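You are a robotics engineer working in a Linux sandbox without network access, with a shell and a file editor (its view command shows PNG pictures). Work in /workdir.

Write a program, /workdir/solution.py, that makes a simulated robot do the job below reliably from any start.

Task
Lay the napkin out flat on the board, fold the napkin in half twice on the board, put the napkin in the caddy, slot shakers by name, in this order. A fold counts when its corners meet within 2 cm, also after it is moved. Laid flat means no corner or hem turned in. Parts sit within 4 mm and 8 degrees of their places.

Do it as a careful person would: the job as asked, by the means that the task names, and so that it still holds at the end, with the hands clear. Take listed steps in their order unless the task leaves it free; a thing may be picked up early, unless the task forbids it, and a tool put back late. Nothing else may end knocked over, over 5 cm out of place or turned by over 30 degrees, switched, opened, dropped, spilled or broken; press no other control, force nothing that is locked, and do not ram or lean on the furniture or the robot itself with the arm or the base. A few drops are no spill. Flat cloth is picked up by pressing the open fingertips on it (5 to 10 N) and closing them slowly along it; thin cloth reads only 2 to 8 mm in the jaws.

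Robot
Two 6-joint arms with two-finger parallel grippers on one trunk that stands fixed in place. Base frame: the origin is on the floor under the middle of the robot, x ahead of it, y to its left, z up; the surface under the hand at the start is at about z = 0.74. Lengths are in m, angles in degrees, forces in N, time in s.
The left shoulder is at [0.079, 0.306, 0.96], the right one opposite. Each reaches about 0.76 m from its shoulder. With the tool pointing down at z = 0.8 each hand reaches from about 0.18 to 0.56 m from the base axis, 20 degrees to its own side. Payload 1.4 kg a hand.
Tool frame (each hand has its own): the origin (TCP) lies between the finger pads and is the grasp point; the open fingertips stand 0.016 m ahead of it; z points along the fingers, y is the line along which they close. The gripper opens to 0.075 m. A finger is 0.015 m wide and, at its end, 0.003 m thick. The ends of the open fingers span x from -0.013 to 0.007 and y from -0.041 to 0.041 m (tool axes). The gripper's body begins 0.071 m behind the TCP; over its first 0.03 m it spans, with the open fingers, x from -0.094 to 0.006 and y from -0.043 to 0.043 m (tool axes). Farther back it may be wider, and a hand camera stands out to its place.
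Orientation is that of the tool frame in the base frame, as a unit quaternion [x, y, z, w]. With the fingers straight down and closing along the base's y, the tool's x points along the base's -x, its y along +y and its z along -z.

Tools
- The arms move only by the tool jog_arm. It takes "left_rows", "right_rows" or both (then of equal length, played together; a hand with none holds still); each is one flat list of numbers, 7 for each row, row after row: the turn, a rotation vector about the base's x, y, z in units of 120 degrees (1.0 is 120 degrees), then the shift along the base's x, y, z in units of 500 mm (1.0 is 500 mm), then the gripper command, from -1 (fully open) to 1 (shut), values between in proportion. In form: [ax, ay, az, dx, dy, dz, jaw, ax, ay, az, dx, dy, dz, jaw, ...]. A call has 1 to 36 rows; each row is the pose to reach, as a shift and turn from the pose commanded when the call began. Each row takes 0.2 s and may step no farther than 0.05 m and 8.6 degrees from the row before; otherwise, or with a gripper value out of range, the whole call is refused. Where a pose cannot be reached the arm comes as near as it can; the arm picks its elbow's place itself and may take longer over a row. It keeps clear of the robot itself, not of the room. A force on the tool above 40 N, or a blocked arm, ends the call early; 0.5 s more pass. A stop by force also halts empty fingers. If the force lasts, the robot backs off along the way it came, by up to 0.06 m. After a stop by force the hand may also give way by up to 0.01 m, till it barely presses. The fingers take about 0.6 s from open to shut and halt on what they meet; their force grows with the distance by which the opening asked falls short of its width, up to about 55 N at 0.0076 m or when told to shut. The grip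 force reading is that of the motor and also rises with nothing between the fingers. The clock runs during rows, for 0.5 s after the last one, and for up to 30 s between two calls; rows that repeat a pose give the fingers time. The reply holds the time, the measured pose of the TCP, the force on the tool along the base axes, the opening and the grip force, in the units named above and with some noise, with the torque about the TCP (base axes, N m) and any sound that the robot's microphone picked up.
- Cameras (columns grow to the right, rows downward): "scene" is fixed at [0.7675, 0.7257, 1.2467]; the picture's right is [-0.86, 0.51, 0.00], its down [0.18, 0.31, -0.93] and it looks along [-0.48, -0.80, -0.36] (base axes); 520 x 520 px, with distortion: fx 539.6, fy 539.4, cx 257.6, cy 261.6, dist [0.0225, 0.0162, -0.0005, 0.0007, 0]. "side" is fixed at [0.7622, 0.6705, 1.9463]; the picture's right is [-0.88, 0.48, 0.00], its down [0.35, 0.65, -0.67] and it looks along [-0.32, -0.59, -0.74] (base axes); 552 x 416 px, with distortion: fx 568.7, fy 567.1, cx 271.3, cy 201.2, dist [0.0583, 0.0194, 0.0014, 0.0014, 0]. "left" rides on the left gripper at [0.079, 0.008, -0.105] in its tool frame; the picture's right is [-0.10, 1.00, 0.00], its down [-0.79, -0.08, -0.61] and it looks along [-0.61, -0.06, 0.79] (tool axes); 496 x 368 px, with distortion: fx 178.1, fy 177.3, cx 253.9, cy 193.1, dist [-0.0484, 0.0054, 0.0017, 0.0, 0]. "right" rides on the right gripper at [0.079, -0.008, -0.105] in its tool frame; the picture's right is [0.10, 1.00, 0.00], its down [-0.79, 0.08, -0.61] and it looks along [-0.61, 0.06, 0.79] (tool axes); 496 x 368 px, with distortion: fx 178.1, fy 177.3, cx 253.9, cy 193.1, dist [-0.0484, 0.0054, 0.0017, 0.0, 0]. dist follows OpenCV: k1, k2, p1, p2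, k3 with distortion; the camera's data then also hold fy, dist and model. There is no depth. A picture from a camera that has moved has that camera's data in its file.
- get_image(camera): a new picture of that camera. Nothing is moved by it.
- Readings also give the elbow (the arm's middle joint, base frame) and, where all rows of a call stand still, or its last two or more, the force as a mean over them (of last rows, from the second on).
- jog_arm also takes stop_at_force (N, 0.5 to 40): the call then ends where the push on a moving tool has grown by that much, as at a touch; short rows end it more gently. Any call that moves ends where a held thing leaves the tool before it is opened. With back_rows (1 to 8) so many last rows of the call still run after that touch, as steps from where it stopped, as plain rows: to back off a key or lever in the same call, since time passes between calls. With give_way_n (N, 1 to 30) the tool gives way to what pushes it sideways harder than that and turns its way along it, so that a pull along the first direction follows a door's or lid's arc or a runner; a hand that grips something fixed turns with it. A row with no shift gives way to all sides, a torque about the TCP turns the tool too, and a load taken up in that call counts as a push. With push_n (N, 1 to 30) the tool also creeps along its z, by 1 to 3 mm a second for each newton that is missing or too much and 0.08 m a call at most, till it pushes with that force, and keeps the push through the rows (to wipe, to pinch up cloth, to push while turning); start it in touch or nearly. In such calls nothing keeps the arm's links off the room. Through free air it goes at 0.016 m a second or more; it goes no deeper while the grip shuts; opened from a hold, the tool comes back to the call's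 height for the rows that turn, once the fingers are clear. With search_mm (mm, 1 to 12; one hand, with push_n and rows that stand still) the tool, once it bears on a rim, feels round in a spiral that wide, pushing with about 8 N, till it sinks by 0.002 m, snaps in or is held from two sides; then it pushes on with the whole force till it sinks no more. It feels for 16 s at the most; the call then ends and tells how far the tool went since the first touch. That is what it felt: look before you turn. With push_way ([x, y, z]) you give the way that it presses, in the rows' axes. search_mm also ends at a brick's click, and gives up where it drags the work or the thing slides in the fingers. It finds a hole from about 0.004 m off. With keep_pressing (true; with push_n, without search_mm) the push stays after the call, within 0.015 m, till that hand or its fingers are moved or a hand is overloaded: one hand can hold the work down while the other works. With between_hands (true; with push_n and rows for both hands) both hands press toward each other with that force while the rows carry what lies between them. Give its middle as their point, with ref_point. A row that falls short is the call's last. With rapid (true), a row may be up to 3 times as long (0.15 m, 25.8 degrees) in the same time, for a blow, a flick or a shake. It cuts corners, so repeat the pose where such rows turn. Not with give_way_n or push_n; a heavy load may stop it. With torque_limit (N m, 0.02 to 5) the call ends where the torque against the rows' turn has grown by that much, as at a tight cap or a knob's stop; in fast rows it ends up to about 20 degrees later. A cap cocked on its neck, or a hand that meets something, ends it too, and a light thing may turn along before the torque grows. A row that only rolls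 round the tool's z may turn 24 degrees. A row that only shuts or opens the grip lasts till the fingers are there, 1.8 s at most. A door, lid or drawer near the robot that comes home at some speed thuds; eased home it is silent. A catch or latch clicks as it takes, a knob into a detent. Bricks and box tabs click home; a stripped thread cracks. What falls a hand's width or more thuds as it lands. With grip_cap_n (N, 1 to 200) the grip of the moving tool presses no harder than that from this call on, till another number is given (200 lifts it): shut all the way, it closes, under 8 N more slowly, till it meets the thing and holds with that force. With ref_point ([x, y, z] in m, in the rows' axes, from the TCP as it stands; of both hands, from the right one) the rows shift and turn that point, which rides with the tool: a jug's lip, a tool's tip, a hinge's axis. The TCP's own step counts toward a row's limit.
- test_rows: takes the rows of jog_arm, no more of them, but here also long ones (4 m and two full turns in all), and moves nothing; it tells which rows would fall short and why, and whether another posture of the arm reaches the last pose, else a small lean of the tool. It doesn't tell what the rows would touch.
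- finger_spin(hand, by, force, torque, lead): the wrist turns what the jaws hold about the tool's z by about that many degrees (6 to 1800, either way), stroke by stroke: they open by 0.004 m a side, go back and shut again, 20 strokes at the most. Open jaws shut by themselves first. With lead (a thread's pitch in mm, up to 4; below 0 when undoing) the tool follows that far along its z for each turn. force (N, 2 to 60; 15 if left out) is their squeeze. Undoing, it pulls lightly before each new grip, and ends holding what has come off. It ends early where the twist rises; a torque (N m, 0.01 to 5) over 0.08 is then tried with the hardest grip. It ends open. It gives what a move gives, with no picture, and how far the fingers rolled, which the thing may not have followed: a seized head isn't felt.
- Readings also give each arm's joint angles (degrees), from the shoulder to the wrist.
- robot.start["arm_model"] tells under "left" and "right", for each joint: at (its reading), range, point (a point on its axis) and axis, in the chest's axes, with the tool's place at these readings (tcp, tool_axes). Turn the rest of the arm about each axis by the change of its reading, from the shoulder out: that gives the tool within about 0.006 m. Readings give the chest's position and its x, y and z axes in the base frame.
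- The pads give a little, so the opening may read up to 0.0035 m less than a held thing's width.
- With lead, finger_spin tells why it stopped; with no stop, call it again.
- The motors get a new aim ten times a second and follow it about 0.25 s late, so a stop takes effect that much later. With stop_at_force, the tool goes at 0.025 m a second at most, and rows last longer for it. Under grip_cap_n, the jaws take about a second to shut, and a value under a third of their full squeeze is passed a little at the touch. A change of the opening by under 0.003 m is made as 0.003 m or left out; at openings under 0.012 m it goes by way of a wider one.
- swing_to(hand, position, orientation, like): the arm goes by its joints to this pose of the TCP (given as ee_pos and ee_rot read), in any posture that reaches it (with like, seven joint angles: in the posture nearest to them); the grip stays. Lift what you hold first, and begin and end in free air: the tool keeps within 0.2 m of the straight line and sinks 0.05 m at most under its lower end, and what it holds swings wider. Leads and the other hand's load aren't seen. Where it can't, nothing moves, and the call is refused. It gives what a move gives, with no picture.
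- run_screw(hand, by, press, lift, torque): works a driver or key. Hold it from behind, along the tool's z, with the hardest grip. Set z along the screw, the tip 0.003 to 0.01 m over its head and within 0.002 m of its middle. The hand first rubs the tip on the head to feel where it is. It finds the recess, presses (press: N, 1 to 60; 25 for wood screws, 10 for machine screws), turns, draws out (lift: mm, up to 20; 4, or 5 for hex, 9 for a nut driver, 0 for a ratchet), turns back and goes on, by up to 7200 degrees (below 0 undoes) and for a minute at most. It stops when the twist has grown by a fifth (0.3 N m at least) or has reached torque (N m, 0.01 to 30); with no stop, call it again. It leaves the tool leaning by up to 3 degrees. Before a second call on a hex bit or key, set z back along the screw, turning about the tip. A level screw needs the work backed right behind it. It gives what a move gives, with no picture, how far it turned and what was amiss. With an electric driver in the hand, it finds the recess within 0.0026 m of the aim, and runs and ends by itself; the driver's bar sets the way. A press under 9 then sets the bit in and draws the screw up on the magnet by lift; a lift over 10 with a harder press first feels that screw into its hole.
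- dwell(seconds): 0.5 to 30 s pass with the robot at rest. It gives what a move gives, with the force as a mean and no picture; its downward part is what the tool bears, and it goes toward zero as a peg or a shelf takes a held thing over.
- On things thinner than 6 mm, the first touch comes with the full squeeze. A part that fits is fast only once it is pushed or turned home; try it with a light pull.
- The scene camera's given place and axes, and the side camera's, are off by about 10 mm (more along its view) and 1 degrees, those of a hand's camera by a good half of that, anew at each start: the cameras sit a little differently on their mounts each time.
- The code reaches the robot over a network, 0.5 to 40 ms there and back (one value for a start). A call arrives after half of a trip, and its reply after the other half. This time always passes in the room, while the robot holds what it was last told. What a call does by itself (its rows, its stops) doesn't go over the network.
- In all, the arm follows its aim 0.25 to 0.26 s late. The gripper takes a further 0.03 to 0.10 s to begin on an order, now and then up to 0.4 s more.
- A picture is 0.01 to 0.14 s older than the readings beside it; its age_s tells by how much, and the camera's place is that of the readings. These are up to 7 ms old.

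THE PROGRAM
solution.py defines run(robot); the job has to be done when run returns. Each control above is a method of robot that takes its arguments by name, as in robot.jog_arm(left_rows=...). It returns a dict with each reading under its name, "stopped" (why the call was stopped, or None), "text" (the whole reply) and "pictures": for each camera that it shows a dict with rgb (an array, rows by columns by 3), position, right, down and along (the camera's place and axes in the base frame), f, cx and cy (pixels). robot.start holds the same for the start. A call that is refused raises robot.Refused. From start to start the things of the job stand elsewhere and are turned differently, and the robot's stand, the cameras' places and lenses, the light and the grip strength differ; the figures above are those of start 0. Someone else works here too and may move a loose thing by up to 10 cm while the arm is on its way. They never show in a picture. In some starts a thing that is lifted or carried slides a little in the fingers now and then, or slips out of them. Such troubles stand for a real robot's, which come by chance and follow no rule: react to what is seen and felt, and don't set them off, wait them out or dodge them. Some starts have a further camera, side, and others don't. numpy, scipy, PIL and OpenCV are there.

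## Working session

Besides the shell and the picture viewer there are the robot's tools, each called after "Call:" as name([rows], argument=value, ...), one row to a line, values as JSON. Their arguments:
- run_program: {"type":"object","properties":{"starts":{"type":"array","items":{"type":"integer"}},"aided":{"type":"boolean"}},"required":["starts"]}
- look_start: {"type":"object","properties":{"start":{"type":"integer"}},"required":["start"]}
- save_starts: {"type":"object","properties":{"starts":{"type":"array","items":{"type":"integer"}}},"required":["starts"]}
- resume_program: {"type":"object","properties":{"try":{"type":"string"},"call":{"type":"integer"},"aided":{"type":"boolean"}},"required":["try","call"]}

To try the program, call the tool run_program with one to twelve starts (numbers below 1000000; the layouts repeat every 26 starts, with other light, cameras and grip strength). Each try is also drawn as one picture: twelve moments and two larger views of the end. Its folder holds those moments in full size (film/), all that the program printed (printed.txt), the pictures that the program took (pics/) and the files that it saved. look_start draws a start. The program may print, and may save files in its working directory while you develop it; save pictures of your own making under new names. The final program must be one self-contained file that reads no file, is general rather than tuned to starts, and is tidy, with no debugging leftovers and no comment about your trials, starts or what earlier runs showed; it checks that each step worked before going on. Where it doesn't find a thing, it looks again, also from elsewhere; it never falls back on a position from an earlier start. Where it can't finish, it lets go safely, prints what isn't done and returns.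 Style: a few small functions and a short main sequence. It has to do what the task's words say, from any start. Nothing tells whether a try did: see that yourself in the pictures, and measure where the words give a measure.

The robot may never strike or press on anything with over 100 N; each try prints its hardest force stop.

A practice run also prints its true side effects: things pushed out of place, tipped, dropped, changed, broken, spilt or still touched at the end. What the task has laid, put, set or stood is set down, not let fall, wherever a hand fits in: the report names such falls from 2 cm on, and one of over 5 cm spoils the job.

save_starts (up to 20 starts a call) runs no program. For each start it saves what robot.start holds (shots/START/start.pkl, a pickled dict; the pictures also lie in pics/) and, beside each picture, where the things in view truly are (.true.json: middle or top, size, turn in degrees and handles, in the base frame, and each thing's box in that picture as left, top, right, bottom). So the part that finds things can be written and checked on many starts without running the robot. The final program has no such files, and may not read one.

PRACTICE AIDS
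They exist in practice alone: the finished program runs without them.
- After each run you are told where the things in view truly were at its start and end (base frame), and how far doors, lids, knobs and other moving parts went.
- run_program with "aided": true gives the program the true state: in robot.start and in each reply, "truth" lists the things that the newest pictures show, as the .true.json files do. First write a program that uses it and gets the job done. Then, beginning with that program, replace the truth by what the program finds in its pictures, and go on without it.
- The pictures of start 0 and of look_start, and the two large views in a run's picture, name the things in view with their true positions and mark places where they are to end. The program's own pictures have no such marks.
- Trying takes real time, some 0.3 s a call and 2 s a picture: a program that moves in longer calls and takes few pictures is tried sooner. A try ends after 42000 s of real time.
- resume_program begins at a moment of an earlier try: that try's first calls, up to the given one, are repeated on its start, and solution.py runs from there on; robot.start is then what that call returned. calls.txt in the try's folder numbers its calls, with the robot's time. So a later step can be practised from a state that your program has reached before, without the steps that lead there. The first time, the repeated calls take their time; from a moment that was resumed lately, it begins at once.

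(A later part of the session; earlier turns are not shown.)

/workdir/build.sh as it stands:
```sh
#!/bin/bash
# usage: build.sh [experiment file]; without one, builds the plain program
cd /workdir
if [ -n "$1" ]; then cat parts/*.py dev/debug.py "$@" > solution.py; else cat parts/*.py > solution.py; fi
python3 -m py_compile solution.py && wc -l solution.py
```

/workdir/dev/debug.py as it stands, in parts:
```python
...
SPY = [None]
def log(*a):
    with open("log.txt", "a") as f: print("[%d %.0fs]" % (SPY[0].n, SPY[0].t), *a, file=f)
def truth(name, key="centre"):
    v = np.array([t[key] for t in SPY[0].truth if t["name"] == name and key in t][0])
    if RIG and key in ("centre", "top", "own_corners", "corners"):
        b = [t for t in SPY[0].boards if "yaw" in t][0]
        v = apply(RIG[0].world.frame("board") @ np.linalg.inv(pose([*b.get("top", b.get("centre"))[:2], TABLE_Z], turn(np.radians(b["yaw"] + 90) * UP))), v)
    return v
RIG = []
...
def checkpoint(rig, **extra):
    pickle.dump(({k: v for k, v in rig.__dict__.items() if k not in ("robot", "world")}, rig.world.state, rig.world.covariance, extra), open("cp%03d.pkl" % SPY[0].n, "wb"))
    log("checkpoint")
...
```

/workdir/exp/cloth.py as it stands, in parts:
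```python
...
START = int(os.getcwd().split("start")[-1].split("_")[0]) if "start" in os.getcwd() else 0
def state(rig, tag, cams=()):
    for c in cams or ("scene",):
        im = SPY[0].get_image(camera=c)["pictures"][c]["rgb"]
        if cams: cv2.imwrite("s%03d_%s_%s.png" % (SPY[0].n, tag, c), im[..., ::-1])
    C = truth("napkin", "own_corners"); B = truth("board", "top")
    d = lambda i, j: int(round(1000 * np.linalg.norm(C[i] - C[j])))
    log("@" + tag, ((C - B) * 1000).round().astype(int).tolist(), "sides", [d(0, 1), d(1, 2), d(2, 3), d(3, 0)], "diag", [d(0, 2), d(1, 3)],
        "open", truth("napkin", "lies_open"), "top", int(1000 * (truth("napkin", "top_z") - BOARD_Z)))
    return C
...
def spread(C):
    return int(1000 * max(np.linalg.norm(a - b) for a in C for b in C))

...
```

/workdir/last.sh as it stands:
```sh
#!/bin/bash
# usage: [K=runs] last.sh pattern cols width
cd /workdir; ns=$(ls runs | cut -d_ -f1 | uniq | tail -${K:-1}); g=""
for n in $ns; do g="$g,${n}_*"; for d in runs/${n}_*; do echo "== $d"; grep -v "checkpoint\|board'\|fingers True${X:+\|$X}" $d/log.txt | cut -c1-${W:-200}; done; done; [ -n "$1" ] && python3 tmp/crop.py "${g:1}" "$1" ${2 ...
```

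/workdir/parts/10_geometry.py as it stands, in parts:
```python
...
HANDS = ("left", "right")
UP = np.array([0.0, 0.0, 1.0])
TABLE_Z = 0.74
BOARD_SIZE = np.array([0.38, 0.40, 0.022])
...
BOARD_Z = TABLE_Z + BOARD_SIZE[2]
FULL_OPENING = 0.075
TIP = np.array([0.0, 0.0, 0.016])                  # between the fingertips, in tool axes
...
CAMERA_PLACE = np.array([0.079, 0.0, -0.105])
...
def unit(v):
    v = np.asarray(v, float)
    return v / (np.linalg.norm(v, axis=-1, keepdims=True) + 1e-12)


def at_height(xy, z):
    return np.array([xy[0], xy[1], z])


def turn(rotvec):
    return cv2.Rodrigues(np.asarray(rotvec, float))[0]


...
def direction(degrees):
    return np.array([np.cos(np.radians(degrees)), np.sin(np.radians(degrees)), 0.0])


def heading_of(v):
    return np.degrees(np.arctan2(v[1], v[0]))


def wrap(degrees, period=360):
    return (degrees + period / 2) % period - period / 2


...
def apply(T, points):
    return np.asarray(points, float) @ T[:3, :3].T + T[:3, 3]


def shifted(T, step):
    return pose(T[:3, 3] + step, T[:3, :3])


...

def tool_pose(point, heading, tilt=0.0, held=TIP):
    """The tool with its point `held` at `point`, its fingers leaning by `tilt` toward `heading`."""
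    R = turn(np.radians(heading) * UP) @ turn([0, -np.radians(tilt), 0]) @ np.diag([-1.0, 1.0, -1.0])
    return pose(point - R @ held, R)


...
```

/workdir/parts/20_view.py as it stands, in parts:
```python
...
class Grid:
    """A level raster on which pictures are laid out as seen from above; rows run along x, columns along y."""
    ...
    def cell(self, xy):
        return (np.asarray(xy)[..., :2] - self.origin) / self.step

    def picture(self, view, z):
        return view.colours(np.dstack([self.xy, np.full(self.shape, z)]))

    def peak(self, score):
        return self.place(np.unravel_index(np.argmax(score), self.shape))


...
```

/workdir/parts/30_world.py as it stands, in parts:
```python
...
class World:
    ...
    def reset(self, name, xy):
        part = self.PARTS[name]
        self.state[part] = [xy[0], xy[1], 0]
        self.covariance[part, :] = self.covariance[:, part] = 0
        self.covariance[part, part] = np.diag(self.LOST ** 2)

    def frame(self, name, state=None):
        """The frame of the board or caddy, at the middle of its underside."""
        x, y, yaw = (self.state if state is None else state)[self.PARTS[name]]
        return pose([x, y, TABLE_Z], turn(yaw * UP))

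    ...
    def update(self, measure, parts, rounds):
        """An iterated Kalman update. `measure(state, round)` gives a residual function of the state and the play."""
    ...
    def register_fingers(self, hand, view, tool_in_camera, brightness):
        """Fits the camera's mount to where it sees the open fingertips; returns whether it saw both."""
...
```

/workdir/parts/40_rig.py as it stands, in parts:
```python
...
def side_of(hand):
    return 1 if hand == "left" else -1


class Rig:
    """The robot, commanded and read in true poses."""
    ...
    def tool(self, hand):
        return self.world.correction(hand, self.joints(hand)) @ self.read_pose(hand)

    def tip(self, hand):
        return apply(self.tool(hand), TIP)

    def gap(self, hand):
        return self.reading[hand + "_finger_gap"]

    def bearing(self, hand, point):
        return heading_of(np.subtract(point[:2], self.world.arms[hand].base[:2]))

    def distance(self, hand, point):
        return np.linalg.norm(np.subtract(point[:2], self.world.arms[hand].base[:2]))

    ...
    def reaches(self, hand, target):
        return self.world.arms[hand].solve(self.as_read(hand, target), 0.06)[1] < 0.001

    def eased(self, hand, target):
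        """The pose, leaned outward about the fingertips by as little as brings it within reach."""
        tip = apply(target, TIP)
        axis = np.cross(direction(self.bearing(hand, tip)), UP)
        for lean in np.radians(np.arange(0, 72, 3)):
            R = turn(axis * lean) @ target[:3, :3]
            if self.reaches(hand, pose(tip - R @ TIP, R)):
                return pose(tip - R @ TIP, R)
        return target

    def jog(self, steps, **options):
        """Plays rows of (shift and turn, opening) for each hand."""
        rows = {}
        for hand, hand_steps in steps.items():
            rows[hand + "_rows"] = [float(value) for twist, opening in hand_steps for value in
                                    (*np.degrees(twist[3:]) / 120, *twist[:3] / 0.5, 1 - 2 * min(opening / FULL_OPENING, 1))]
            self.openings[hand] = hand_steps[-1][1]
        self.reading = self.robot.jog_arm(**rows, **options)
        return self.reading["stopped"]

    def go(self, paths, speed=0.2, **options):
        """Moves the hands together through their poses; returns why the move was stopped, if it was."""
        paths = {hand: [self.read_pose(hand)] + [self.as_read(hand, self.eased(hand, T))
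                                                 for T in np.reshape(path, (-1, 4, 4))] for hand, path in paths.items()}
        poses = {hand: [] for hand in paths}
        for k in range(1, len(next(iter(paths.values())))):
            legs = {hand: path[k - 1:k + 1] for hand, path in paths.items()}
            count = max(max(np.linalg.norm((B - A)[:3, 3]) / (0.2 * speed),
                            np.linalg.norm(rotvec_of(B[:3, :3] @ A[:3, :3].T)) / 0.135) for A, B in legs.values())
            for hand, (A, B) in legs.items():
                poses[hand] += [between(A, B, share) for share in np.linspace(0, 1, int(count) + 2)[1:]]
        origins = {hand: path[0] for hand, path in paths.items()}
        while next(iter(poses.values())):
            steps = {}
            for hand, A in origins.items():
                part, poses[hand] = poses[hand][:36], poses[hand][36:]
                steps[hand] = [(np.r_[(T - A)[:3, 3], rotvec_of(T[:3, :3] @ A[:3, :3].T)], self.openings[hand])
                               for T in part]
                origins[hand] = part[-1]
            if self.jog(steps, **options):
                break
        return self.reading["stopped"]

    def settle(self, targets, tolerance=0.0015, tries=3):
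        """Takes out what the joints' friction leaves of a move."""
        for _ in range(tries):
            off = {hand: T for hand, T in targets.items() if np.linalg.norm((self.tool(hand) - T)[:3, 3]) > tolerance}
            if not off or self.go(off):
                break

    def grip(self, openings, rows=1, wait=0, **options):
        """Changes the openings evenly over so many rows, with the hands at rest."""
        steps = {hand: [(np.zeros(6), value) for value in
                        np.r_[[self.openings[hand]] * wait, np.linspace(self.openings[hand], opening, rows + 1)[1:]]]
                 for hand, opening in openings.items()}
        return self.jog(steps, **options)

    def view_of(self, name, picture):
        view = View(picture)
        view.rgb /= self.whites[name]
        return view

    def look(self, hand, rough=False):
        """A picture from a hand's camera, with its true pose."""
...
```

View /workdir/tmp/m.png

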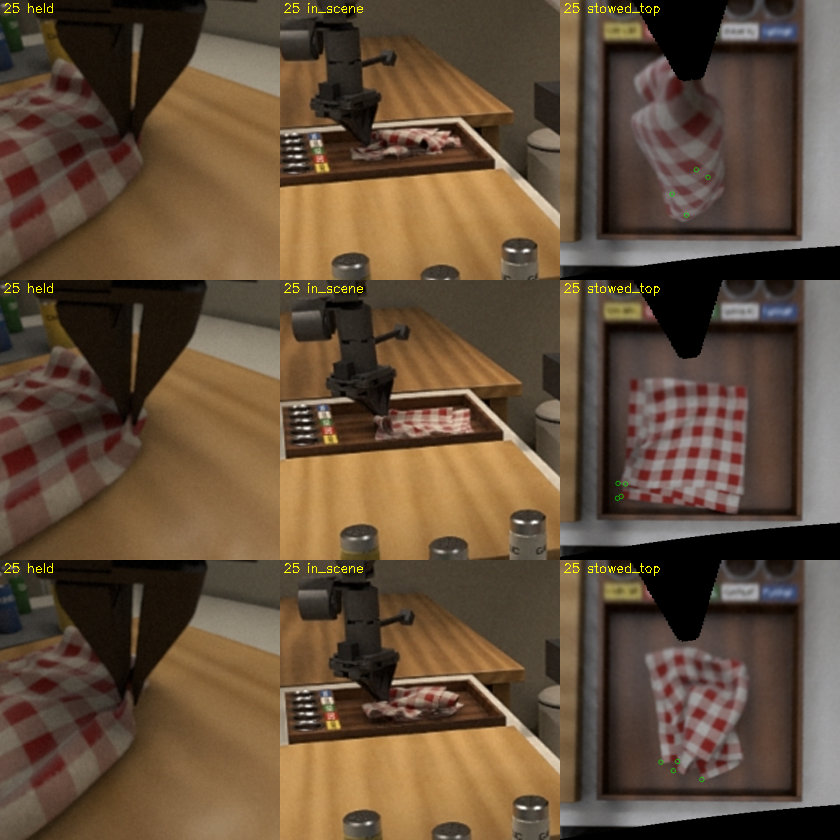

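```bash
cd /workdir; python3 - <<'E'
s=open('parts/40_rig.py').read()
s=s.replace('''        """Plays rows of (shift and turn, opening) for each hand."""''','''        """Plays rows of (shift and turn, opening) for each hand; returns why they ended early, if they did."""''')
s=s.replace('''        self.reading = self.robot.jog_arm(**rows, **options)
        return self.reading["stopped"]
''','''        self.reading = self.robot.jog_arm(**rows, **options)
        return self.reading["stopped"] or next((key for key in self.reading if "out of reach" in key), None)
''')
s=s.replace('''        origins = {hand: path[0] for hand, path in paths.items()}
        while next(iter(poses.values())):''','''        origins, stopped = {hand: path[0] for hand, path in paths.items()}, None
        while next(iter(poses.values())) and not stopped:''')
s=s.replace('''            if self.jog(steps, **options):
                break
        return self.reading["stopped"]
''','''            stopped = self.jog(steps, **options)
        return stopped
''')
s=s.replace('''    def view_of(self''','''    def rise(self, hands, height, speed=0.15):
        """Lifts the fingertips of these hands straight up to this height."""
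        low = {hand: height - self.tip(hand)[2] for hand in hands if self.tip(hand)[2] < height - 0.005}
        return low and self.go({hand: shifted(self.tool(hand), step * UP) for hand, step in low.items()}, speed)

    def rest_pose(self, hand):
        heading = 45 * side_of(hand)
        return tool_pose(at_height(self.world.arms[hand].base + 0.3 * direction(heading), 0.97), heading)

    def travel(self, targets):
        """Takes hands to their poses above all that stands on the table; a hand without one makes way."""
        self.rise(HANDS, CLEAR_Z)
        paths = {hand: [self.rest_pose(hand)] * 2 for hand in HANDS}
        for hand, T in targets.items():
            paths[hand] = [shifted(T, max(CLEAR_Z - apply(T, TIP)[2], 0) * UP), T]
        return self.go(paths)

    def nearer(self, point):
        return min(HANDS, key=lambda hand: self.distance(hand, point))

    def view_of(self''')
open('parts/40_rig.py','w').write(s)
s=open('parts/10_geometry.py').read()
s=s.replace('''UP = np.array([0.0, 0.0, 1.0])''','''AHEAD, LEFT, UP = np.eye(3)''')
s=s.replace('''FULL_OPENING =''','''CLEAR_Z = 0.88                                     # fingertips at this height pass over everything
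FULL_OPENING =''')
s=s.replace('''def tool_pose(''','''def leaned(T, rotvec):
    """The tool turned about its fingertips."""
    R = turn(rotvec) @ T[:3, :3]
    return pose(apply(T, TIP) - R @ TIP, R)


def tool_pose(''')
open('parts/10_geometry.py','w').write(s)
s=open('parts/40_rig.py').read()
s=s.replace('''        tip = apply(target, TIP)
        axis = np.cross(direction(self.bearing(hand, tip)), UP)
        for lean in np.radians(np.arange(0, 72, 3)):
            R = turn(axis * lean) @ target[:3, :3]
            if self.reaches(hand, pose(tip - R @ TIP, R)):
                return pose(tip - R @ TIP, R)
        return target
''','''        axis = np.cross(direction(self.bearing(hand, apply(target, TIP))), UP)
        poses = (leaned(target, axis * lean) for lean in np.radians(np.arange(0, 85, 3)))
        return next((T for T in poses if self.reaches(hand, T)), target)
''')
open('parts/40_rig.py','w').write(s)
E
cat > parts/60_cloth.py <<'E'


# ---------------------------------------------------------------- handling the napkin

PRESS = {"push_n": 7, "push_way": [0, 0, -1]}


class Pinch:
    """Two places for the open fingertips; `share` is how much of the way between them the first finger goes."""

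    def __init__(self, first, second, facing, share=0.5):
        self.middle, self.across = (first + second) / 2, unit((second - first) * [1, 1, 0])
        self.bite, self.slope = np.linalg.norm(second - first), np.arcsin(unit(second - first)[2])
        self.heading = facing + wrap(heading_of(self.across) + 90 - facing, 180)
        self.drift = (share - 0.5) * self.across

    def pose(self, rig, hand):
        """The most upright pose for this pinch that the arm reaches."""
        poses = [leaned(tool_pose(self.middle, self.heading, tilt), self.slope * np.cross(self.across, UP))
                 for tilt in range(0, 48, 3)]
        return next((T for T in poses if rig.reaches(hand, T) and rig.reaches(hand, shifted(T, 0.04 * UP))), poses[-1])

    def rows(self, openings):
        """Rows in which the jaws go through these openings while the fingers keep to their shares."""
        return [(np.r_[self.drift * (openings[0] - opening), 0, 0, 0], opening) for opening in openings[1:]]


def hem_pinch(hem, outward, depth, facing):
    """One finger holds the cloth down; the other, on the bare board, pushes all layers of the hem up to it."""
    return Pinch(hem - depth * outward + 0.004 * UP, hem + 0.012 * outward, facing, share=0)


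def pick_up(rig, pinches):
    """Presses the fingertips on the cloth and closes them; returns whether every hand holds some."""
    poses = {hand: pinch.pose(rig, hand) for hand, pinch in pinches.items()}
    above = {hand: shifted(T, 0.013 * UP) for hand, T in poses.items()}
    rig.openings.update({hand: pinch.bite for hand, pinch in pinches.items()})
    if rig.travel({hand: shifted(T, 0.03 * UP) for hand, T in above.items()}) or rig.go(above, 0.1):
        return False
    rig.settle(above)
    rig.grip({hand: pinch.bite for hand, pinch in pinches.items()}, rows=7, **PRESS)
    steps = np.r_[np.linspace(1, 0, int(max(pinch.bite for pinch in pinches.values()) / 0.0042) + 1), 0, 0, 0]
    rig.jog({hand: pinch.rows(pinch.bite * steps) for hand, pinch in pinches.items()}, **PRESS)
    rig.rise(pinches, BOARD_Z + 0.024, 0.05)
    return holds_cloth(rig, pinches)


def holds_cloth(rig, hands):
    return all(rig.gap(hand) > 0.0006 for hand in hands)


def let_go(rig, pinches):
    """Opens the jaws the way they closed, and lifts the hands away."""
    rig.jog({hand: pinch.rows(np.r_[0, np.linspace(0.013, pinch.bite, 5), pinch.bite]) for hand, pinch in pinches.items()})
    rig.rise(pinches, CLEAR_Z, 0.1)


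def carry_between(rig, board, path, width, headings, speed=0.1):
    """Carries an edge of the cloth, `width` long, between both hands along a path in the board's frame."""
    stopped = rig.go({hand: [tool_pose(apply(board, point + side_of(hand) * width / 2 * LEFT), headings[hand])
                             for point in np.array(path)] for hand in HANDS}, speed)
    return not stopped and holds_cloth(rig, HANDS)


def board_top(rig):
    return shifted(rig.world.frame("board"), BOARD_SIZE[2] * UP)


def place_on_board(rig, size, wished):
    """The frame of the place nearest to `wished` where a cloth of this size lies wholly on the board."""
    board, play = board_top(rig), (BOARD_SIZE[:2] - size) / 2 - 0.008
    offset = np.clip(apply(np.linalg.inv(board), at_height(wished, BOARD_Z))[:2], -play, play)
    return board @ pose([*offset, 0])


def draw_nearer(rig, napkin, corners):
    """Slides the napkin so that both hands get at their corners."""
    grid = Grid((0, 0), (0.3, 0.3), 0.01)
    board = board_top(rig)
    excess = sum(np.maximum(np.linalg.norm(corners[hand][:2] + grid.xy - rig.world.arms[hand].base[:2], axis=-1) - 0.5, 0) ** 2
                 for hand in HANDS)
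    outline = napkin.outline[:, :2] - board[:2, 3]
    fits = ((outline.min(0) + grid.xy > -BOARD_SIZE[:2] / 2 - 0.02) & (outline.max(0) + grid.xy < BOARD_SIZE[:2] / 2 + 0.02)).all(-1)
    step = at_height(grid.peak(fits - excess - 0.02 * (grid.xy ** 2).sum(-1)), 0)
    hand = rig.nearer(napkin.middle)
    across = 0.025 * direction(rig.bearing(hand, napkin.middle) + 90)
    pinches = {hand: Pinch(napkin.middle - across, napkin.middle + across, rig.bearing(hand, napkin.middle))}
    if pick_up(rig, pinches):
        rig.go({hand: shifted(rig.tool(hand), 1.15 * step - 0.005 * UP)}, 0.08)
    let_go(rig, pinches)


def shake_out(rig, corners, way, inset):
    """Lifts the napkin by two corners and lays it down, drawing it away from the robot (way 1) or toward it (-1)."""
    along = unit(corners["left"] - corners["right"])
    pinches = {}
    for hand, corner in corners.items():
        outward, ahead = side_of(hand) * along, np.cross(along, UP)
        edge = corner - inset * way * ahead - 0.4 * inset * outward
        pinches[hand] = Pinch(edge - 0.035 * outward, edge, rig.bearing(hand, corner), share=0)
    if pick_up(rig, pinches):
        place, top = place_on_board(rig, NAPKIN_SIDE, (0.3, 0)), NAPKIN_SIDE + 0.005
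        width = NAPKIN_SIDE - 0.074 - 0.8 * inset
        end = NAPKIN_SIDE / 2 - inset
        path = [(-0.05, top), (-0.185, top), (-0.165, top - 0.045), (-0.095, top - 0.105),
                (end - 0.09, 0.068), (end - 0.02, 0.023), (end, 0.008)]
        carry_between(rig, place, [(way * x, 0, z) for x, z in path], width, dict.fromkeys(HANDS, heading_of(place[:3, 0])))
        for hand, pinch in pinches.items():
            pinch.drift = -0.5 * side_of(hand) * place[:3, 1]
    let_go(rig, pinches)


def folding_hand(rig):
    return "left" if board_top(rig)[1, 3] > 0.02 else "right"


def fold_lengthwise(rig, middles):
    """Lifts the flat napkin by the middles of its side hems, so that it hangs in half, and lays it down so."""
    along = unit(middles["left"] - middles["right"])
    across = 0.018 * np.cross(along, UP)
    pinches = {}
    for hand, middle in middles.items():
        point = middle - 0.016 * side_of(hand) * along
        pinches[hand] = Pinch(point - across, point + across, -90 * side_of(hand))
    if pick_up(rig, pinches):
        place = place_on_board(rig, (NAPKIN_SIDE / 2 + 0.01, NAPKIN_SIDE), (0.41, 0.15 * side_of(folding_hand(rig))))
        width = np.linalg.norm(rig.tip("left") - rig.tip("right"))
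        rig.rise(HANDS, BOARD_Z + 0.17, 0.1)
        path = [(0.13, 0, 0.17), (0.11, 0, 0.14), (0.03, 0, 0.085), (-0.04, 0, 0.025), (-0.07, 0, 0.008)]
        carry_between(rig, place, path, width, {hand: heading_of(-side_of(hand) * place[:3, 1]) for hand in HANDS})
    let_go(rig, pinches)


def fold_across(rig, right_end, left_end):
    """Turns the right end of the strip over onto its left end, like the page of a book."""
    hand, outward, depth = folding_hand(rig), unit(right_end - left_end), 0.045
    pinch = hem_pinch(right_end, outward, depth, 0)
    if pick_up(rig, {hand: pinch}):
        middle, radius = (right_end + left_end) / 2, np.linalg.norm(right_end - left_end) / 2 - depth
        arc = [middle + radius * np.cos(angle) * outward + (0.015 + 0.9 * radius * np.sin(angle)) * UP
               for angle in np.linspace(0, np.pi, 9)[1:]]
        rig.go({hand: [tool_pose(point, pinch.heading) for point in arc]}, 0.1)
    rig.grip({hand: FULL_OPENING}, rows=4)
    rig.rise([hand], CLEAR_Z, 0.1)


def compartment(rig):
    return rig.world.frame("caddy") @ pose(COMPARTMENT_MIDDLE)


def slide_into_caddy(rig, closed_corner, open_corner):
    """Draws the folded napkin by its closed corner over the rim of the caddy, low, so that it keeps its folds."""
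    hand = "right" if rig.distance("right", closed_corner) < 0.57 else "left"
    pinch = hem_pinch(closed_corner, unit(closed_corner - open_corner), 0.035, -45)
    if pick_up(rig, {hand: pinch}):
        path = [(0.06, 0.12, 0.049), (0.02, 0.02, 0.034), (-0.08, -0.08, 0.01)]
        rig.go({hand: [tool_pose(at_height(rig.tip(hand), 0.79), pinch.heading)] +
                [tool_pose(point, heading) for point, heading in zip(apply(compartment(rig), path), (-20, -35, -45))]}, 0.08)
    rig.grip({hand: 0.05}, rows=4)
    rig.rise([hand], CLEAR_Z, 0.1)
E
cat > parts/50_napkin_sight.py <<'E'


# ---------------------------------------------------------------- seeing the napkin

NAPKIN_SIDE = 0.318
COMPARTMENT_MIDDLE = np.array([-0.036, 0.0, 0.006])


def viewing_pose(rig, hand, point, heading, height=0.99):
    """A pose from which the hand's camera sees the point well clear of the fingers."""
    for tilt in range(0, 50, 5):
        for z in (height, height - 0.03):
            T = tool_pose(at_height(point, z), heading, tilt, held=np.zeros(3))
            ray, camera = T[:3, :3] @ unit([-0.3, 0, 0.95]), apply(T, CAMERA_PLACE)
            T = shifted(T, point - camera - ray * (point[2] - camera[2]) / ray[2])
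            if rig.reaches(hand, T):
                return T
    return T


def look_from_both_sides(rig, point):
    """Two pictures of the same place, one from either hand."""
    aims = {hand: point + 0.1 * side_of(hand) * LEFT + 0.02 * AHEAD for hand in HANDS}
    rig.openings.update(dict.fromkeys(HANDS, 0.0))
    rig.travel({hand: viewing_pose(rig, hand, aim, 0.5 * rig.bearing(hand, aim)) for hand, aim in aims.items()})
    return [rig.look(hand) for hand in HANDS]
E
cat > exp/p1.py <<'E'
class Obj:
    def __init__(s, **k): s.__dict__.update(k)
def survey(rig):
    w = rig.world
    w.reset("board", truth("board", "top")); w.reset("caddy", truth("caddy", "top") + [0.036, 0, 0])
    for hand in HANDS:
        B = board_top(rig)[:3, 3]; views = []
        for k, (dh, z) in enumerate(((0, 0.99), (-45, 0.93), (45, 0.97), (0, 0.9))):
            T = viewing_pose(rig, hand, B, rig.bearing(hand, B) + dh, z)
            if not rig.reaches(hand, T): log("no view", hand, dh); continue
            rig.travel({hand: T})
            views.append(rig.look(hand, rough=k < 2))
            if len(views) == 2: log("fingers", w.register_fingers(hand, views[0], views[0].tool_in_camera, np.max([v.rgb.max(2) for v in views], 0)))
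    RIG[:] = [rig]
def sight(rig, tag, point=None):
    views = look_from_both_sides(rig, board_top(rig)[:3, 3]) if point is None else [near_look(rig, point)]
    C = state(rig, tag)
    pickle.dump(dict(views=[dict(v.__dict__, rgb=v.rgb.astype(np.float16), free=v.free.astype(np.uint8)) for v in views], state=rig.world.state, C=C, open=truth("napkin", "lies_open")), open("k%03d_%s.pkl" % (SPY[0].n, tag), "wb"))
    z = BOARD_Z if point is None else point[2]
    g = Grid(board_top(rig)[:3, 3] if point is None else point, (0.44, 0.44) if point is None else (0.3, 0.3), 0.001); P = [g.picture(v, z + 0.002) for v in views]
    w = [s * (0.001 + np.exp(-np.linalg.norm(g.xy - v.place[:2], axis=-1) / 0.01 + 20)) for (c, s), v in zip(P, views)]
    im = np.clip(sum(c * k[..., None] for (c, s), k in zip(P, w)) / (sum(w)[..., None] + 1e-9), 0, 255).astype(np.uint8)[..., ::-1].copy()
    for c in C: cv2.circle(im, tuple(int(k) for k in g.cell(c)[::-1]), 4, (0, 255, 0), 1)
    cv2.imwrite("s%03d_%s.png" % (SPY[0].n, tag), im[::-1, ::-1]); checkpoint(rig)
    return C * [1, 1, 0] + BOARD_Z * UP
def near_look(rig, point):
    hand = rig.nearer(point); rig.openings[hand] = FULL_OPENING
    rig.travel({hand: viewing_pose(rig, hand, point, 0.5 * rig.bearing(hand, point), 0.93)})
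    return rig.look(hand)
_pick_up = pick_up
def pick_up(rig, pinches):
    n = SPY[0].n; ok = _pick_up(rig, pinches)
    log("pick", ok, [(h[0], "t%d" % round(np.degrees(np.arccos(-p.pose(rig, h)[2, 2]))), ((rig.tip(h) - p.middle - p.drift * p.bite)[:2] * 1000).round().astype(int).tolist(), rig.gap(h)) for h, p in pinches.items()])
    return ok
def pairs(C, way):
    "the two corners on the far (1) or near (-1) side"
    k = max(range(4), key=lambda i: way * (C[i] + C[(i + 1) % 4])[0]); a, b = sorted((C[k], C[(k + 1) % 4]), key=lambda p: p[1])
    return {"right": a, "left": b}
def flatten(rig):
    C = sight(rig, "start"); P = pairs(C, 1)
    if max(rig.distance(h, p) for h, p in P.items()) > 0.57:
        draw_nearer(rig, Obj(middle=at_height(truth("napkin"), BOARD_Z), outline=truth("napkin", "corners")), P)
        C = sight(rig, "drawn"); P = pairs(C, 1)
    shake_out(rig, P, 1, 0.02); C = sight(rig, "flat1")
    shake_out(rig, pairs(C, -1), -1, 0.014); return sight(rig, "flat2")
def fold1(rig, C):
    F, N = pairs(C, 1), pairs(C, -1)
    fold_lengthwise(rig, {h: (F[h] + N[h]) / 2 for h in HANDS}); return sight(rig, "fold1")
def fold2(rig, C):
    S = C[np.argsort(C[:, 1])]; R, L = S[:2].mean(0), S[2:].mean(0); back = np.cross(UP, unit(L - R))
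    fold_across(rig, R + 0.073 * back, L + 0.073 * back)
    C = sight(rig, "fold2"); log("SPREAD2", spread(truth("napkin", "own_corners"))); return L, (R + L) / 2 + 0.15 * back
def stow(rig, L, O):
    slide_into_caddy(rig, O, L); K = compartment(rig)[:3, 3]
    sight(rig, "stowed", K); log("SPREAD3", spread(truth("napkin", "own_corners")), ((truth("napkin") - K) * 1000).round())
def experiment(robot):
    rig = Rig(robot); survey(rig)
    stow(rig, *fold2(rig, fold1(rig, flatten(rig))))
E
python3 - <<'E'
import re
s=open('/workdir/exp/cloth.py').read()
keep=''.join(re.findall(r'(?ms)^def (?:state|resumed|variant|spread|truth_now)\(.*?(?=^def |\Z)',s))
open('/workdir/exp/base.py','w').write(s[:s.index('def state')]+keep)
E
./build.sh exp/base.py exp/p1.py
```

```text
877 solution.py
```

Call:
run_program(starts=[12,5,2,23,25], aided=true)

```text
start 12: the program ran to its end; ended at 149 s after 87 calls; force stops 0; side effects: none; picture: runs/052_start12/film.png
truly, at the start (base frame, m): napkin middle [0.54, -0.223, 0.775], its own corners [[0.684, -0.269, 0.776], [0.621, -0.086, 0.763], [0.422, -0.236, 0.763], [0.463, -0.364, 0.763]], 44% lying open; board top [0.509, -0.205, 0.762], turned -90.0 degrees; caddy top [0.453, -0.57, 0.746], turned -90.0 degrees; cheese shaker middle [0.634, 0.085, 0.788], turned 60.0 degrees; chili shaker middle [0.331, 0.137, 0.778], turned -65.0 degrees; basil shaker middle [0.643, 0.159, 0.788], turned -4.0 degrees; garlic shaker middle [0.459, 0.07, 0.788], turned 27.0 degrees; fennel shaker middle [0.48, 0.173, 0.788], turned 136.0 degrees; board middle [0.509, -0.205, 0.751], turned -90.0 degrees; shaker stand middle [0.537, 0.142, 0.753], turned -86.0 degrees
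truly, at the end (base frame, m): napkin middle [0.504, -0.099, 0.777], its own corners [[0.603, -0.109, 0.772], [0.557, -0.091, 0.763], [0.567, -0.11, 0.774], [0.518, -0.156, 0.766]], 14% lying open; board top [0.509, -0.205, 0.762], turned -90.0 degrees; caddy top [0.453, -0.57, 0.746], turned -90.0 degrees; cheese shaker middle [0.634, 0.085, 0.788], turned 60.0 degrees; chili shaker middle [0.331, 0.137, 0.778], turned -65.0 degrees; basil shaker middle [0.643, 0.159, 0.788], turned -4.0 degrees; garlic shaker middle [0.459, 0.07, 0.788], turned 27.0 degrees; fennel shaker middle [0.48, 0.173, 0.788], turned 136.0 degrees; caddy middle [0.489, -0.57, 0.755], turned -90.0 degrees; board middle [0.509, -0.205, 0.751], turned -90.0 degrees

start 5: the program ran to its end; ended at 220 s after 107 calls; force stops 0; side effects: none; picture: runs/052_start5/film.png
truly, at the start (base frame, m): napkin middle [0.366, 0.384, 0.776], its own corners [[0.508, 0.328, 0.775], [0.465, 0.517, 0.763], [0.239, 0.374, 0.763], [0.28, 0.25, 0.763]], 43% lying open; board top [0.359, 0.344, 0.762], turned -87.0 degrees; caddy top [0.303, -0.02, 0.746], turned -90.0 degrees; cheese shaker middle [0.437, 0.629, 0.788], turned -135.0 degrees; chili shaker middle [0.246, 0.72, 0.788], turned -86.0 degrees; basil shaker middle [0.443, 0.71, 0.788], turned 69.0 degrees; garlic shaker middle [0.234, 0.647, 0.788], turned -176.0 degrees; fennel shaker middle [0.312, 0.719, 0.788], turned 149.0 degrees; caddy middle [0.339, -0.02, 0.755], turned -90.0 degrees; board middle [0.359, 0.344, 0.751], turned -87.0 degrees; shaker stand middle [0.344, 0.686, 0.753], turned -86.0 degrees
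truly, at the end (base frame, m): napkin middle [0.286, -0.036, 0.75], its own corners [[0.339, 0.076, 0.747], [0.362, 0.024, 0.747], [0.359, 0.032, 0.747], [0.343, 0.05, 0.758]], 28% lying open; board top [0.359, 0.344, 0.762], turned -87.0 degrees; caddy top [0.303, -0.02, 0.746], turned -90.0 degrees; cheese shaker middle [0.437, 0.629, 0.788], turned -135.0 degrees; chili shaker middle [0.246, 0.72, 0.788], turned -86.0 degrees; basil shaker middle [0.443, 0.71, 0.788], turned 69.0 degrees; garlic shaker middle [0.234, 0.647, 0.788], turned -176.0 degrees; fennel shaker middle [0.312, 0.719, 0.788], turned 149.0 degrees; caddy middle [0.339, -0.02, 0.755], turned -90.0 degrees; board middle [0.359, 0.344, 0.751], turned -87.0 degrees; shaker stand middle [0.344, 0.686, 0.753], turned -86.0 degrees

start 2: the program ran to its end; ended at 186 s after 106 calls; force stops 0; side effects: none; picture: runs/052_start2/film.png
truly, at the start (base frame, m): napkin middle [0.481, 0.127, 0.775], its own corners [[0.637, 0.095, 0.763], [0.554, 0.27, 0.763], [0.365, 0.101, 0.765], [0.424, -0.023, 0.763]], 45% lying open; board top [0.515, 0.082, 0.762], turned -90.0 degrees; caddy top [0.453, -0.27, 0.746], turned -90.0 degrees; cheese shaker middle [0.625, 0.342, 0.788], turned 95.0 degrees; chili shaker middle [0.319, 0.401, 0.778], turned -155.0 degrees; basil shaker middle [0.598, 0.429, 0.788], turned 10.0 degrees; garlic shaker middle [0.419, 0.372, 0.788], turned -5.0 degrees; fennel shaker middle [0.486, 0.45, 0.788], turned 114.0 degrees; board middle [0.515, 0.082, 0.751], turned -90.0 degrees; caddy middle [0.489, -0.27, 0.755], turned -90.0 degrees; shaker stand middle [0.518, 0.405, 0.753], turned -88.0 degrees
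truly, at the end (base frame, m): napkin middle [0.47, -0.309, 0.754], its own corners [[0.52, -0.361, 0.76], [0.463, -0.174, 0.747], [0.574, -0.217, 0.772], [0.448, -0.373, 0.772]], 32% lying open; board top [0.515, 0.082, 0.762], turned -90.0 degrees; caddy top [0.453, -0.27, 0.746], turned -90.0 degrees; cheese shaker middle [0.625, 0.342, 0.788], turned 95.0 degrees; chili shaker middle [0.319, 0.401, 0.778], turned -155.0 degrees; basil shaker middle [0.598, 0.429, 0.788], turned 10.0 degrees; garlic shaker middle [0.419, 0.372, 0.788], turned -5.0 degrees; fennel shaker middle [0.486, 0.45, 0.788], turned 114.0 degrees; caddy middle [0.489, -0.27, 0.755], turned -90.0 degrees; shaker stand middle [0.518, 0.405, 0.753], turned -88.0 degrees; board middle [0.515, 0.082, 0.751], turned -90.0 degrees

start 23: the program ran to its end; ended at 94 s after 63 calls; force stops 0; side effects: none; picture: runs/052_start23/film.png
truly, at the start (base frame, m): napkin middle [0.338, -0.255, 0.775], its own corners [[0.468, -0.34, 0.776], [0.452, -0.145, 0.763], [0.223, -0.241, 0.763], [0.226, -0.37, 0.763]], 43% lying open; board top [0.346, -0.262, 0.762], turned -90.0 degrees; caddy top [0.303, -0.62, 0.746], turned -90.0 degrees; cheese shaker middle [0.412, 0.017, 0.788], turned 111.0 degrees; chili shaker middle [0.247, 0.064, 0.788], turned -58.0 degrees; basil shaker middle [0.423, 0.079, 0.788], turned -49.0 degrees; garlic shaker middle [0.302, 0.03, 0.788], turned -96.0 degrees; fennel shaker middle [0.365, 0.114, 0.788], turned 113.0 degrees; shaker stand middle [0.376, 0.062, 0.753], turned -96.0 degrees; board middle [0.346, -0.262, 0.751], turned -90.0 degrees; caddy middle [0.339, -0.62, 0.755], turned -90.0 degrees
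truly, at the end (base frame, m): napkin middle [0.273, -0.184, 0.771], its own corners [[0.378, -0.27, 0.775], [0.411, -0.098, 0.763], [0.195, -0.226, 0.763], [0.192, -0.301, 0.763]], 37% lying open; board top [0.346, -0.262, 0.762], turned -90.0 degrees; caddy top [0.303, -0.62, 0.746], turned -90.0 degrees; cheese shaker middle [0.412, 0.017, 0.788], turned 111.0 degrees; chili shaker middle [0.247, 0.064, 0.788], turned -58.0 degrees; basil shaker middle [0.423, 0.079, 0.788], turned -49.0 degrees; garlic shaker middle [0.302, 0.03, 0.788], turned -96.0 degrees; fennel shaker middle [0.365, 0.114, 0.788], turned 113.0 degrees; caddy middle [0.339, -0.62, 0.755], turned -90.0 degrees; board middle [0.346, -0.262, 0.751], turned -90.0 degrees

start 25: the program ran to its end; ended at 124 s after 82 calls; force stops 0; side effects: none; picture: runs/052_start25/film.png
truly, at the start (base frame, m): napkin middle [0.479, -0.06, 0.775], its own corners [[0.634, -0.089, 0.776], [0.557, 0.084, 0.763], [0.371, -0.084, 0.763], [0.416, -0.204, 0.763]], 44% lying open; board top [0.462, -0.062, 0.762], turned -91.0 degrees; caddy top [0.403, -0.42, 0.746], turned -90.0 degrees; cheese shaker middle [0.543, 0.182, 0.788], turned -176.0 degrees; chili shaker middle [0.274, 0.321, 0.778], turned 86.0 degrees; basil shaker middle [0.51, 0.323, 0.788], turned -107.0 degrees; garlic shaker middle [0.382, 0.192, 0.788], turned 72.0 degrees; fennel shaker middle [0.469, 0.234, 0.788], turned 12.0 degrees; board middle [0.462, -0.062, 0.751], turned -91.0 degrees; shaker stand middle [0.467, 0.263, 0.753], turned -93.0 degrees; caddy middle [0.439, -0.42, 0.755], turned -90.0 degrees
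truly, at the end (base frame, m): napkin middle [0.42, -0.076, 0.775], its own corners [[0.526, -0.125, 0.773], [0.453, 0.025, 0.763], [0.415, -0.045, 0.783], [0.438, -0.147, 0.763]], 23% lying open; board top [0.462, -0.062, 0.762], turned -91.0 degrees; caddy top [0.403, -0.42, 0.746], turned -90.0 degrees; cheese shaker middle [0.543, 0.182, 0.788], turned -176.0 degrees; chili shaker middle [0.274, 0.321, 0.778], turned 86.0 degrees; basil shaker middle [0.51, 0.323, 0.788], turned -107.0 degrees; garlic shaker middle [0.382, 0.192, 0.788], turned 72.0 degrees; fennel shaker middle [0.469, 0.234, 0.788], turned 12.0 degrees; caddy middle [0.439, -0.42, 0.755], turned -90.0 degrees; shaker stand middle [0.467, 0.263, 0.753], turned -93.0 degrees; board middle [0.462, -0.062, 0.751], turned -91.0 degrees
```

```bash
cd /workdir; K=1 W=170 ./last.sh 's*' 7 200
```

```text
== runs/052_start12
[20 27s] @start [[175, -64, 14], [112, 119, 1], [-87, -31, 1], [-46, -159, 1]] sides [194, 249, 134, 241] diag [264, 320] open 0.44 top 54
[26 45s] pick True [('r', 't6', [5, 0], 0.0026)]
[34 56s] @drawn [[73, 34, 10], [49, 197, 1], [-144, 18, 1], [-49, -69, 1]] sides [165, 263, 129, 160] diag [218, 283] open 0.43 top 41
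[35 59s] right hand out of reach, approached as far as the arm can row 8 (row 8: the arm would meet the other arm; short by 0.006 m and 0.0 degrees)
[35 59s] pick False [('r', 't15', [4, -19], 0.035), ('l', 't36', [-3, 14], 0.035)]
[41 64s] @flat1 [[73, 34, 10], [49, 197, 1], [-144, 18, 1], [-49, -69, 1]] sides [165, 263, 129, 160] diag [218, 283] open 0.43 top 41
[46 75s] left hand out of reach, approached as far as the arm can row 8 (row 8: the arm is stretched; short by 0.001 m and 0.0 degrees)
[47 75s] STOPPED stopped in row 1 (left hand): the arm was blocked (hand on the other arm); the commanded pose is now the measured one
[47 75s] pick True [('r', 't0', [10, -7], 0.002), ('l', 't45', [-7, 0], 0.0018)]
[55 93s] @flat2 [[64, 53, 6], [49, 85, 1], [-145, 34, 1], [-214, 33, 30]] sides [36, 201, 75, 280] diag [210, 270] open 0.26 top 43
[59 101s] left hand out of reach, approached as far as the arm can row 1 (row 1: the arm would meet the other arm; short by 0.008 m and 1.0 degrees)
[59 101s] right hand out of reach, approached as far as the arm can row 1 (row 1: the arm would meet the other arm; short by 0.01 m and 2.0 degrees)
[62 108s] pick False [('l', 't45', [3, -3], 0.0), ('r', 't0', [-2, 4], 0.0)]
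[66 117s] left hand out of reach, approached as far as the arm can row 19 (row 19: joint 4 at its end (1 is at the shoulder); short by 0.009 m and 9.0 degrees)
[69 117s] @fold1 [[51, 53, 5], [41, 92, 1], [-149, 37, 2], [-205, 24, -21]] sides [40, 198, 62, 259] diag [201, 256] open 0.31 top 25
[74 130s] pick True [('r', 't4', [-37, -1], 0.0036)]
[82 142s] @fold2 [[94, 96, 10], [48, 114, 1], [58, 95, 12], [9, 49, 4]] sides [50, 24, 68, 97] diag [36, 76] open 0.14 top 48
[82 142s] SPREAD2 97
[83 145s] right hand out of reach, approached as far as the arm can row 8 (row 8: joint 4 at its end (1 is at the shoulder); short by 0.004 m and 2.0 degrees)
[83 145s] pick False [('r', 't45', [12, -150], 0.0467)]
[87 149s] @stowed [[94, 96, 10], [48, 114, 1], [58, 95, 12], [9, 49, 4]] sides [50, 24, 68, 97] diag [36, 76] open 0.14 top 48
[87 149s] SPREAD3 97 [ 51. 472.  31.]
== runs/052_start2
[20 26s] @start [[122, 14, 1], [38, 188, 1], [-150, 18, 3], [-91, -105, 1]] sides [194, 254, 137, 244] diag [272, 321] open 0.45 top 53
[25 38s] STOPPED stopped in row 10 (left hand): the held thing left the tool; the commanded pose is now the measured one
[26 39s] pick True [('l', 't0', [0, 3], 0.0029)]
[34 50s] @drawn [[98, -77, 1], [17, 55, 1], [-175, -15, 4], [-107, -213, -3]] sides [155, 204, 209, 246] diag [280, 295] open 0.48 top 43
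[41 60s] pick False [('r', 't30', [19, 2], 0.0021), ('l', 't6', [2, 3], 0.0)]
[48 67s] @flat1 [[105, -72, 1], [14, 64, 1], [-177, -16, 3], [-107, -214, -3]] sides [164, 207, 210, 255] diag [288, 303] open 0.5 top 43
[56 79s] pick True [('r', 't0', [6, -6], 0.0023), ('l', 't0', [-1, 5], 0.0017)]
[64 96s] @flat2 [[104, -128, 1], [67, 167, 1], [-119, 71, 2], [-204, -153, -3]] sides [297, 209, 240, 309] diag [299, 419] open 0.77 top 24
[72 111s] pick True [('l', 't0', [3, 3], 0.0017), ('r', 't0', [3, 1], 0.0013)]
[80 125s] @fold1 [[-27, -91, 8], [-84, 201, 1], [-59, 108, 1], [-10, -141, 1]] sides [298, 96, 254, 53] diag [202, 350] open 0.46 top 37
[85 137s] pick True [('l', 't7', [5, -9], 0.0019)]
[93 154s] @fold2 [[-42, -4, 8], [-95, 182, 1], [-54, 102, 1], [-120, -8, 29]] sides [194, 90, 131, 81] diag [107, 194] open 0.29 top 50
[93 154s] SPREAD2 193
[98 165s] pick True [('r', 't5', [-1, 8], 0.0017)]
[106 185s] @stowed [[1, -443, -2], [-54, -256, -15], [56, -300, 10], [-71, -454, 10]] sides [196, 122, 201, 74] diag [154, 201] open 0.32 top 30
[106 185s] SPREAD3 201 [ 10. -38.   8.]
== runs/052_start23
[20 27s] @start [[122, -78, 14], [106, 117, 1], [-123, 21, 1], [-120, -108, 1]] sides [196, 248, 129, 244] diag [265, 319] open 0.43 top 50
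[25 46s] pick True [('r', 't0', [-2, -1], 0.0031)]
[32 57s] @drawn [[32, -8, 13], [65, 164, 1], [-151, 36, 1], [-154, -39, 1]] sides [176, 251, 75, 189] diag [189, 299] open 0.37 top 37
[33 59s] right hand out of reach, approached as far as the arm can row 5 (row 5: the arm would meet the other arm; short by 0.006 m and 0.0 degrees)
[33 59s] pick False [('r', 't0', [-4, -17], 0.0351), ('l', 't15', [3, 15], 0.0351)]
[39 63s] @flat1 [[32, -8, 13], [65, 164, 1], [-151, 36, 1], [-154, -39, 1]] sides [176, 251, 75, 189] diag [189, 299] open 0.37 top 37
[40 65s] left hand out of reach, approached as far as the arm can row 6 (row 6: the arm would meet the other arm; short by 0.023 m and 5.0 degrees)
[40 65s] right hand out of reach, approached as far as the arm can row 6 (row 6: the arm would meet the robot's body; short by 0.004 m and 0.0 degrees)
[40 65s] pick False [('r', 't0', [11, -21], 0.0348), ('l', 't45', [4, 40], 0.0351)]
[41 66s] right hand out of reach, approached as far as the arm can row 2 (row 2: the arm would meet the robot's body; short by 0.005 m and 0.0 degrees)
[45 68s] @flat2 [[32, -8, 13], [65, 164, 1], [-151, 36, 1], [-154, -39, 1]] sides [176, 251, 75, 189] diag [189, 299] open 0.37 top 37
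[46 71s] left hand out of reach, approached as far as the arm can row 9 (row 9: the arm would meet the other arm; short by 0.005 m and 3.0 degrees)
[46 71s] right hand out of reach, approached as far as the arm can row 9 (row 9: the arm would meet the other arm; short by 0.008 m and 5.0 degrees)
[46 71s] pick False [('l', 't18', [-10, 24], 0.0359), ('r', 't0', [15, -33], 0.0359)]
[51 76s] @fold1 [[32, -8, 13], [65, 164, 1], [-151, 36, 1], [-154, -39, 1]] sides [176, 251, 75, 189] diag [189, 299] open 0.37 top 37
[52 80s] right hand out of reach, approached as far as the arm can row 17 (row 17: the arm would meet the robot's body; short by 0.022 m and 0.0 degrees)
[52 80s] pick False [('r', 't4', [-3, -29], 0.0569)]
[58 86s] @fold2 [[32, -8, 13], [66, 164, 1], [-151, 36, 1], [-154, -39, 1]] sides [176, 251, 75, 189] diag [189, 299] open 0.37 top 37
[58 86s] SPREAD2 298
[59 90s] STOPPED stopped in row 16 (right hand): the arm was blocked (arm near the robot's body); the commanded pose is now the measured one
[59 90s] pick False [('r', 't5', [-4, -27], 0.0473)]
[63 94s] @stowed [[32, -8, 13], [66, 164, 1], [-151, 37, 1], [-154, -38, 1]] sides [176, 251, 75, 189] diag [189, 299] open 0.37 top 37
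[63 94s] SPREAD3 298 [-29. 322.  25.]
== runs/052_start25
[20 26s] @start [[172, -28, 14], [96, 146, 1], [-91, -22, 1], [-47, -142, 1]] sides [190, 251, 128, 247] diag [263, 321] open 0.44 top 55
[28 45s] pick True [('r', 't6', [3, -1], 0.0032)]
[36 55s] @drawn [[71, -70, 11], [-1, 87, 1], [-180, -86, 2], [-112, -210, -1]] sides [173, 250, 141, 230] diag [252, 317] open 0.45 top 39
[37 58s] left hand out of reach, approached as far as the arm can row 8 (row 8: the arm would meet the other arm; short by 0.008 m and 1.0 degrees)
[37 58s] right hand out of reach, approached as far as the arm can row 8 (row 8: the arm would meet the other arm; short by 0.029 m and 2.0 degrees)
[37 58s] pick False [('r', 't6', [9, -18], 0.035), ('l', 't9', [-9, 18], 0.035)]
[43 63s] @flat1 [[71, -70, 11], [-1, 87, 1], [-180, -86, 2], [-112, -210, -1]] sides [173, 250, 141, 230] diag [252, 317] open 0.45 top 39
[49 74s] left hand out of reach, approached as far as the arm can row 8 (row 8: the arm can't take that pose from this posture; short by 0.001 m and 0.0 degrees)
[50 76s] pick False [('r', 't0', [1, -3], 0.0019), ('l', 't45', [9, -14], 0.0)]
[57 85s] @flat2 [[72, -70, 11], [-2, 88, 1], [-184, -101, 2], [-116, -207, 0]] sides [175, 263, 126, 232] diag [258, 316] open 0.45 top 40
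[58 88s] STOPPED stopped in row 10 (left hand): the arm was blocked (hand on the other arm); the commanded pose is now the measured one
[58 88s] left hand out of reach, approached as far as the arm can row 10 (row 10: the arm would meet the other arm; short by 0.008 m and 2.0 degrees)
[58 88s] right hand out of reach, approached as far as the arm can row 10 (row 10: the arm would meet the other arm; short by 0.004 m and 4.0 degrees)
[58 88s] pick False [('l', 't9', [5, 77], 0.036), ('r', 't0', [-4, 1], 0.036)]
[63 92s] @fold1 [[72, -70, 11], [-2, 88, 1], [-184, -101, 2], [-116, -207, 0]] sides [175, 263, 126, 232] diag [258, 316] open 0.45 top 40
[69 104s] pick True [('r', 't4', [-12, -1], 0.0034)]
[77 116s] @fold2 [[64, -63, 11], [-9, 87, 1], [-47, 17, 21], [-24, -85, 1]] sides [167, 82, 106, 91] diag [137, 173] open 0.23 top 39
[77 116s] SPREAD2 172
[78 119s] right hand out of reach, approached as far as the arm can row 10 (row 10: joint 4 at its end (1 is at the shoulder); short by 0.009 m and 5.0 degrees)
[78 119s] pick False [('r', 't45', [19, -52], 0.0467)]
[82 123s] @stowed [[64, -63, 11], [-8, 87, 1], [-47, 17, 21], [-25, -85, 1]] sides [167, 82, 106, 91] diag [137, 173] open 0.23 top 39
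[82 123s] SPREAD3 172 [ 20. 346.  29.]
== runs/052_start5
[10 16s] no view right -45
[10 16s] no view right 45
[16 20s] @start [[149, -19, 13], [110, 171, 1], [-119, 32, 1], [-81, -92, 1]] sides [194, 267, 131, 241] diag [273, 325] open 0.43 top 52
[21 38s] pick True [('l', 't0', [2, 0], 0.003)]
[29 56s] @drawn [[73, -150, 13], [16, 27, 1], [-194, -37, 3], [-171, -230, -21]] sides [186, 219, 196, 258] diag [289, 319] open 0.45 top 41
[37 68s] pick True [('r', 't39', [14, 3], 0.0016), ('l', 't0', [-2, 4], 0.0022)]
[46 87s] @flat1 [[135, -190, 8], [133, 111, 1], [-182, 105, 5], [-157, -211, 1]] sides [301, 314, 317, 293] diag [433, 433] open 0.94 top 15
[54 98s] pick True [('r', 't0', [4, 1], 0.002), ('l', 't0', [-5, 0], 0.0018)]
[62 116s] @flat2 [[131, -201, 7], [121, 113, 1], [-182, 109, 1], [-180, -195, 1]] sides [314, 302, 304, 311] diag [441, 430] open 0.96 top 16
[70 141s] pick True [('l', 't0', [-1, 2], 0.0017), ('r', 't18', [10, 13], 0.0017)]
[79 158s] @fold1 [[130, -192, 9], [118, 126, 2], [114, 136, 1], [128, -183, 1]] sides [317, 11, 319, 12] diag [328, 308] open 0.51 top 17
[84 170s] pick True [('l', 't4', [4, -6], 0.0023)]
[92 185s] @fold2 [[102, 156, 2], [122, 108, 1], [118, 117, 1], [110, 134, 16]] sides [52, 10, 24, 27] diag [43, 33] open 0.28 top 28
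[92 185s] SPREAD2 52
[100 199s] pick True [('l', 't5', [-1, 2], 0.0018)]
[107 220s] @stowed [[-27, -267, -15], [-5, -320, -15], [-8, -312, -15], [-23, -293, -4]] sides [57, 9, 26, 29] diag [48, 34] open 0.28 top 7
[107 220s] SPREAD3 56 [-26. -14.   4.]
```

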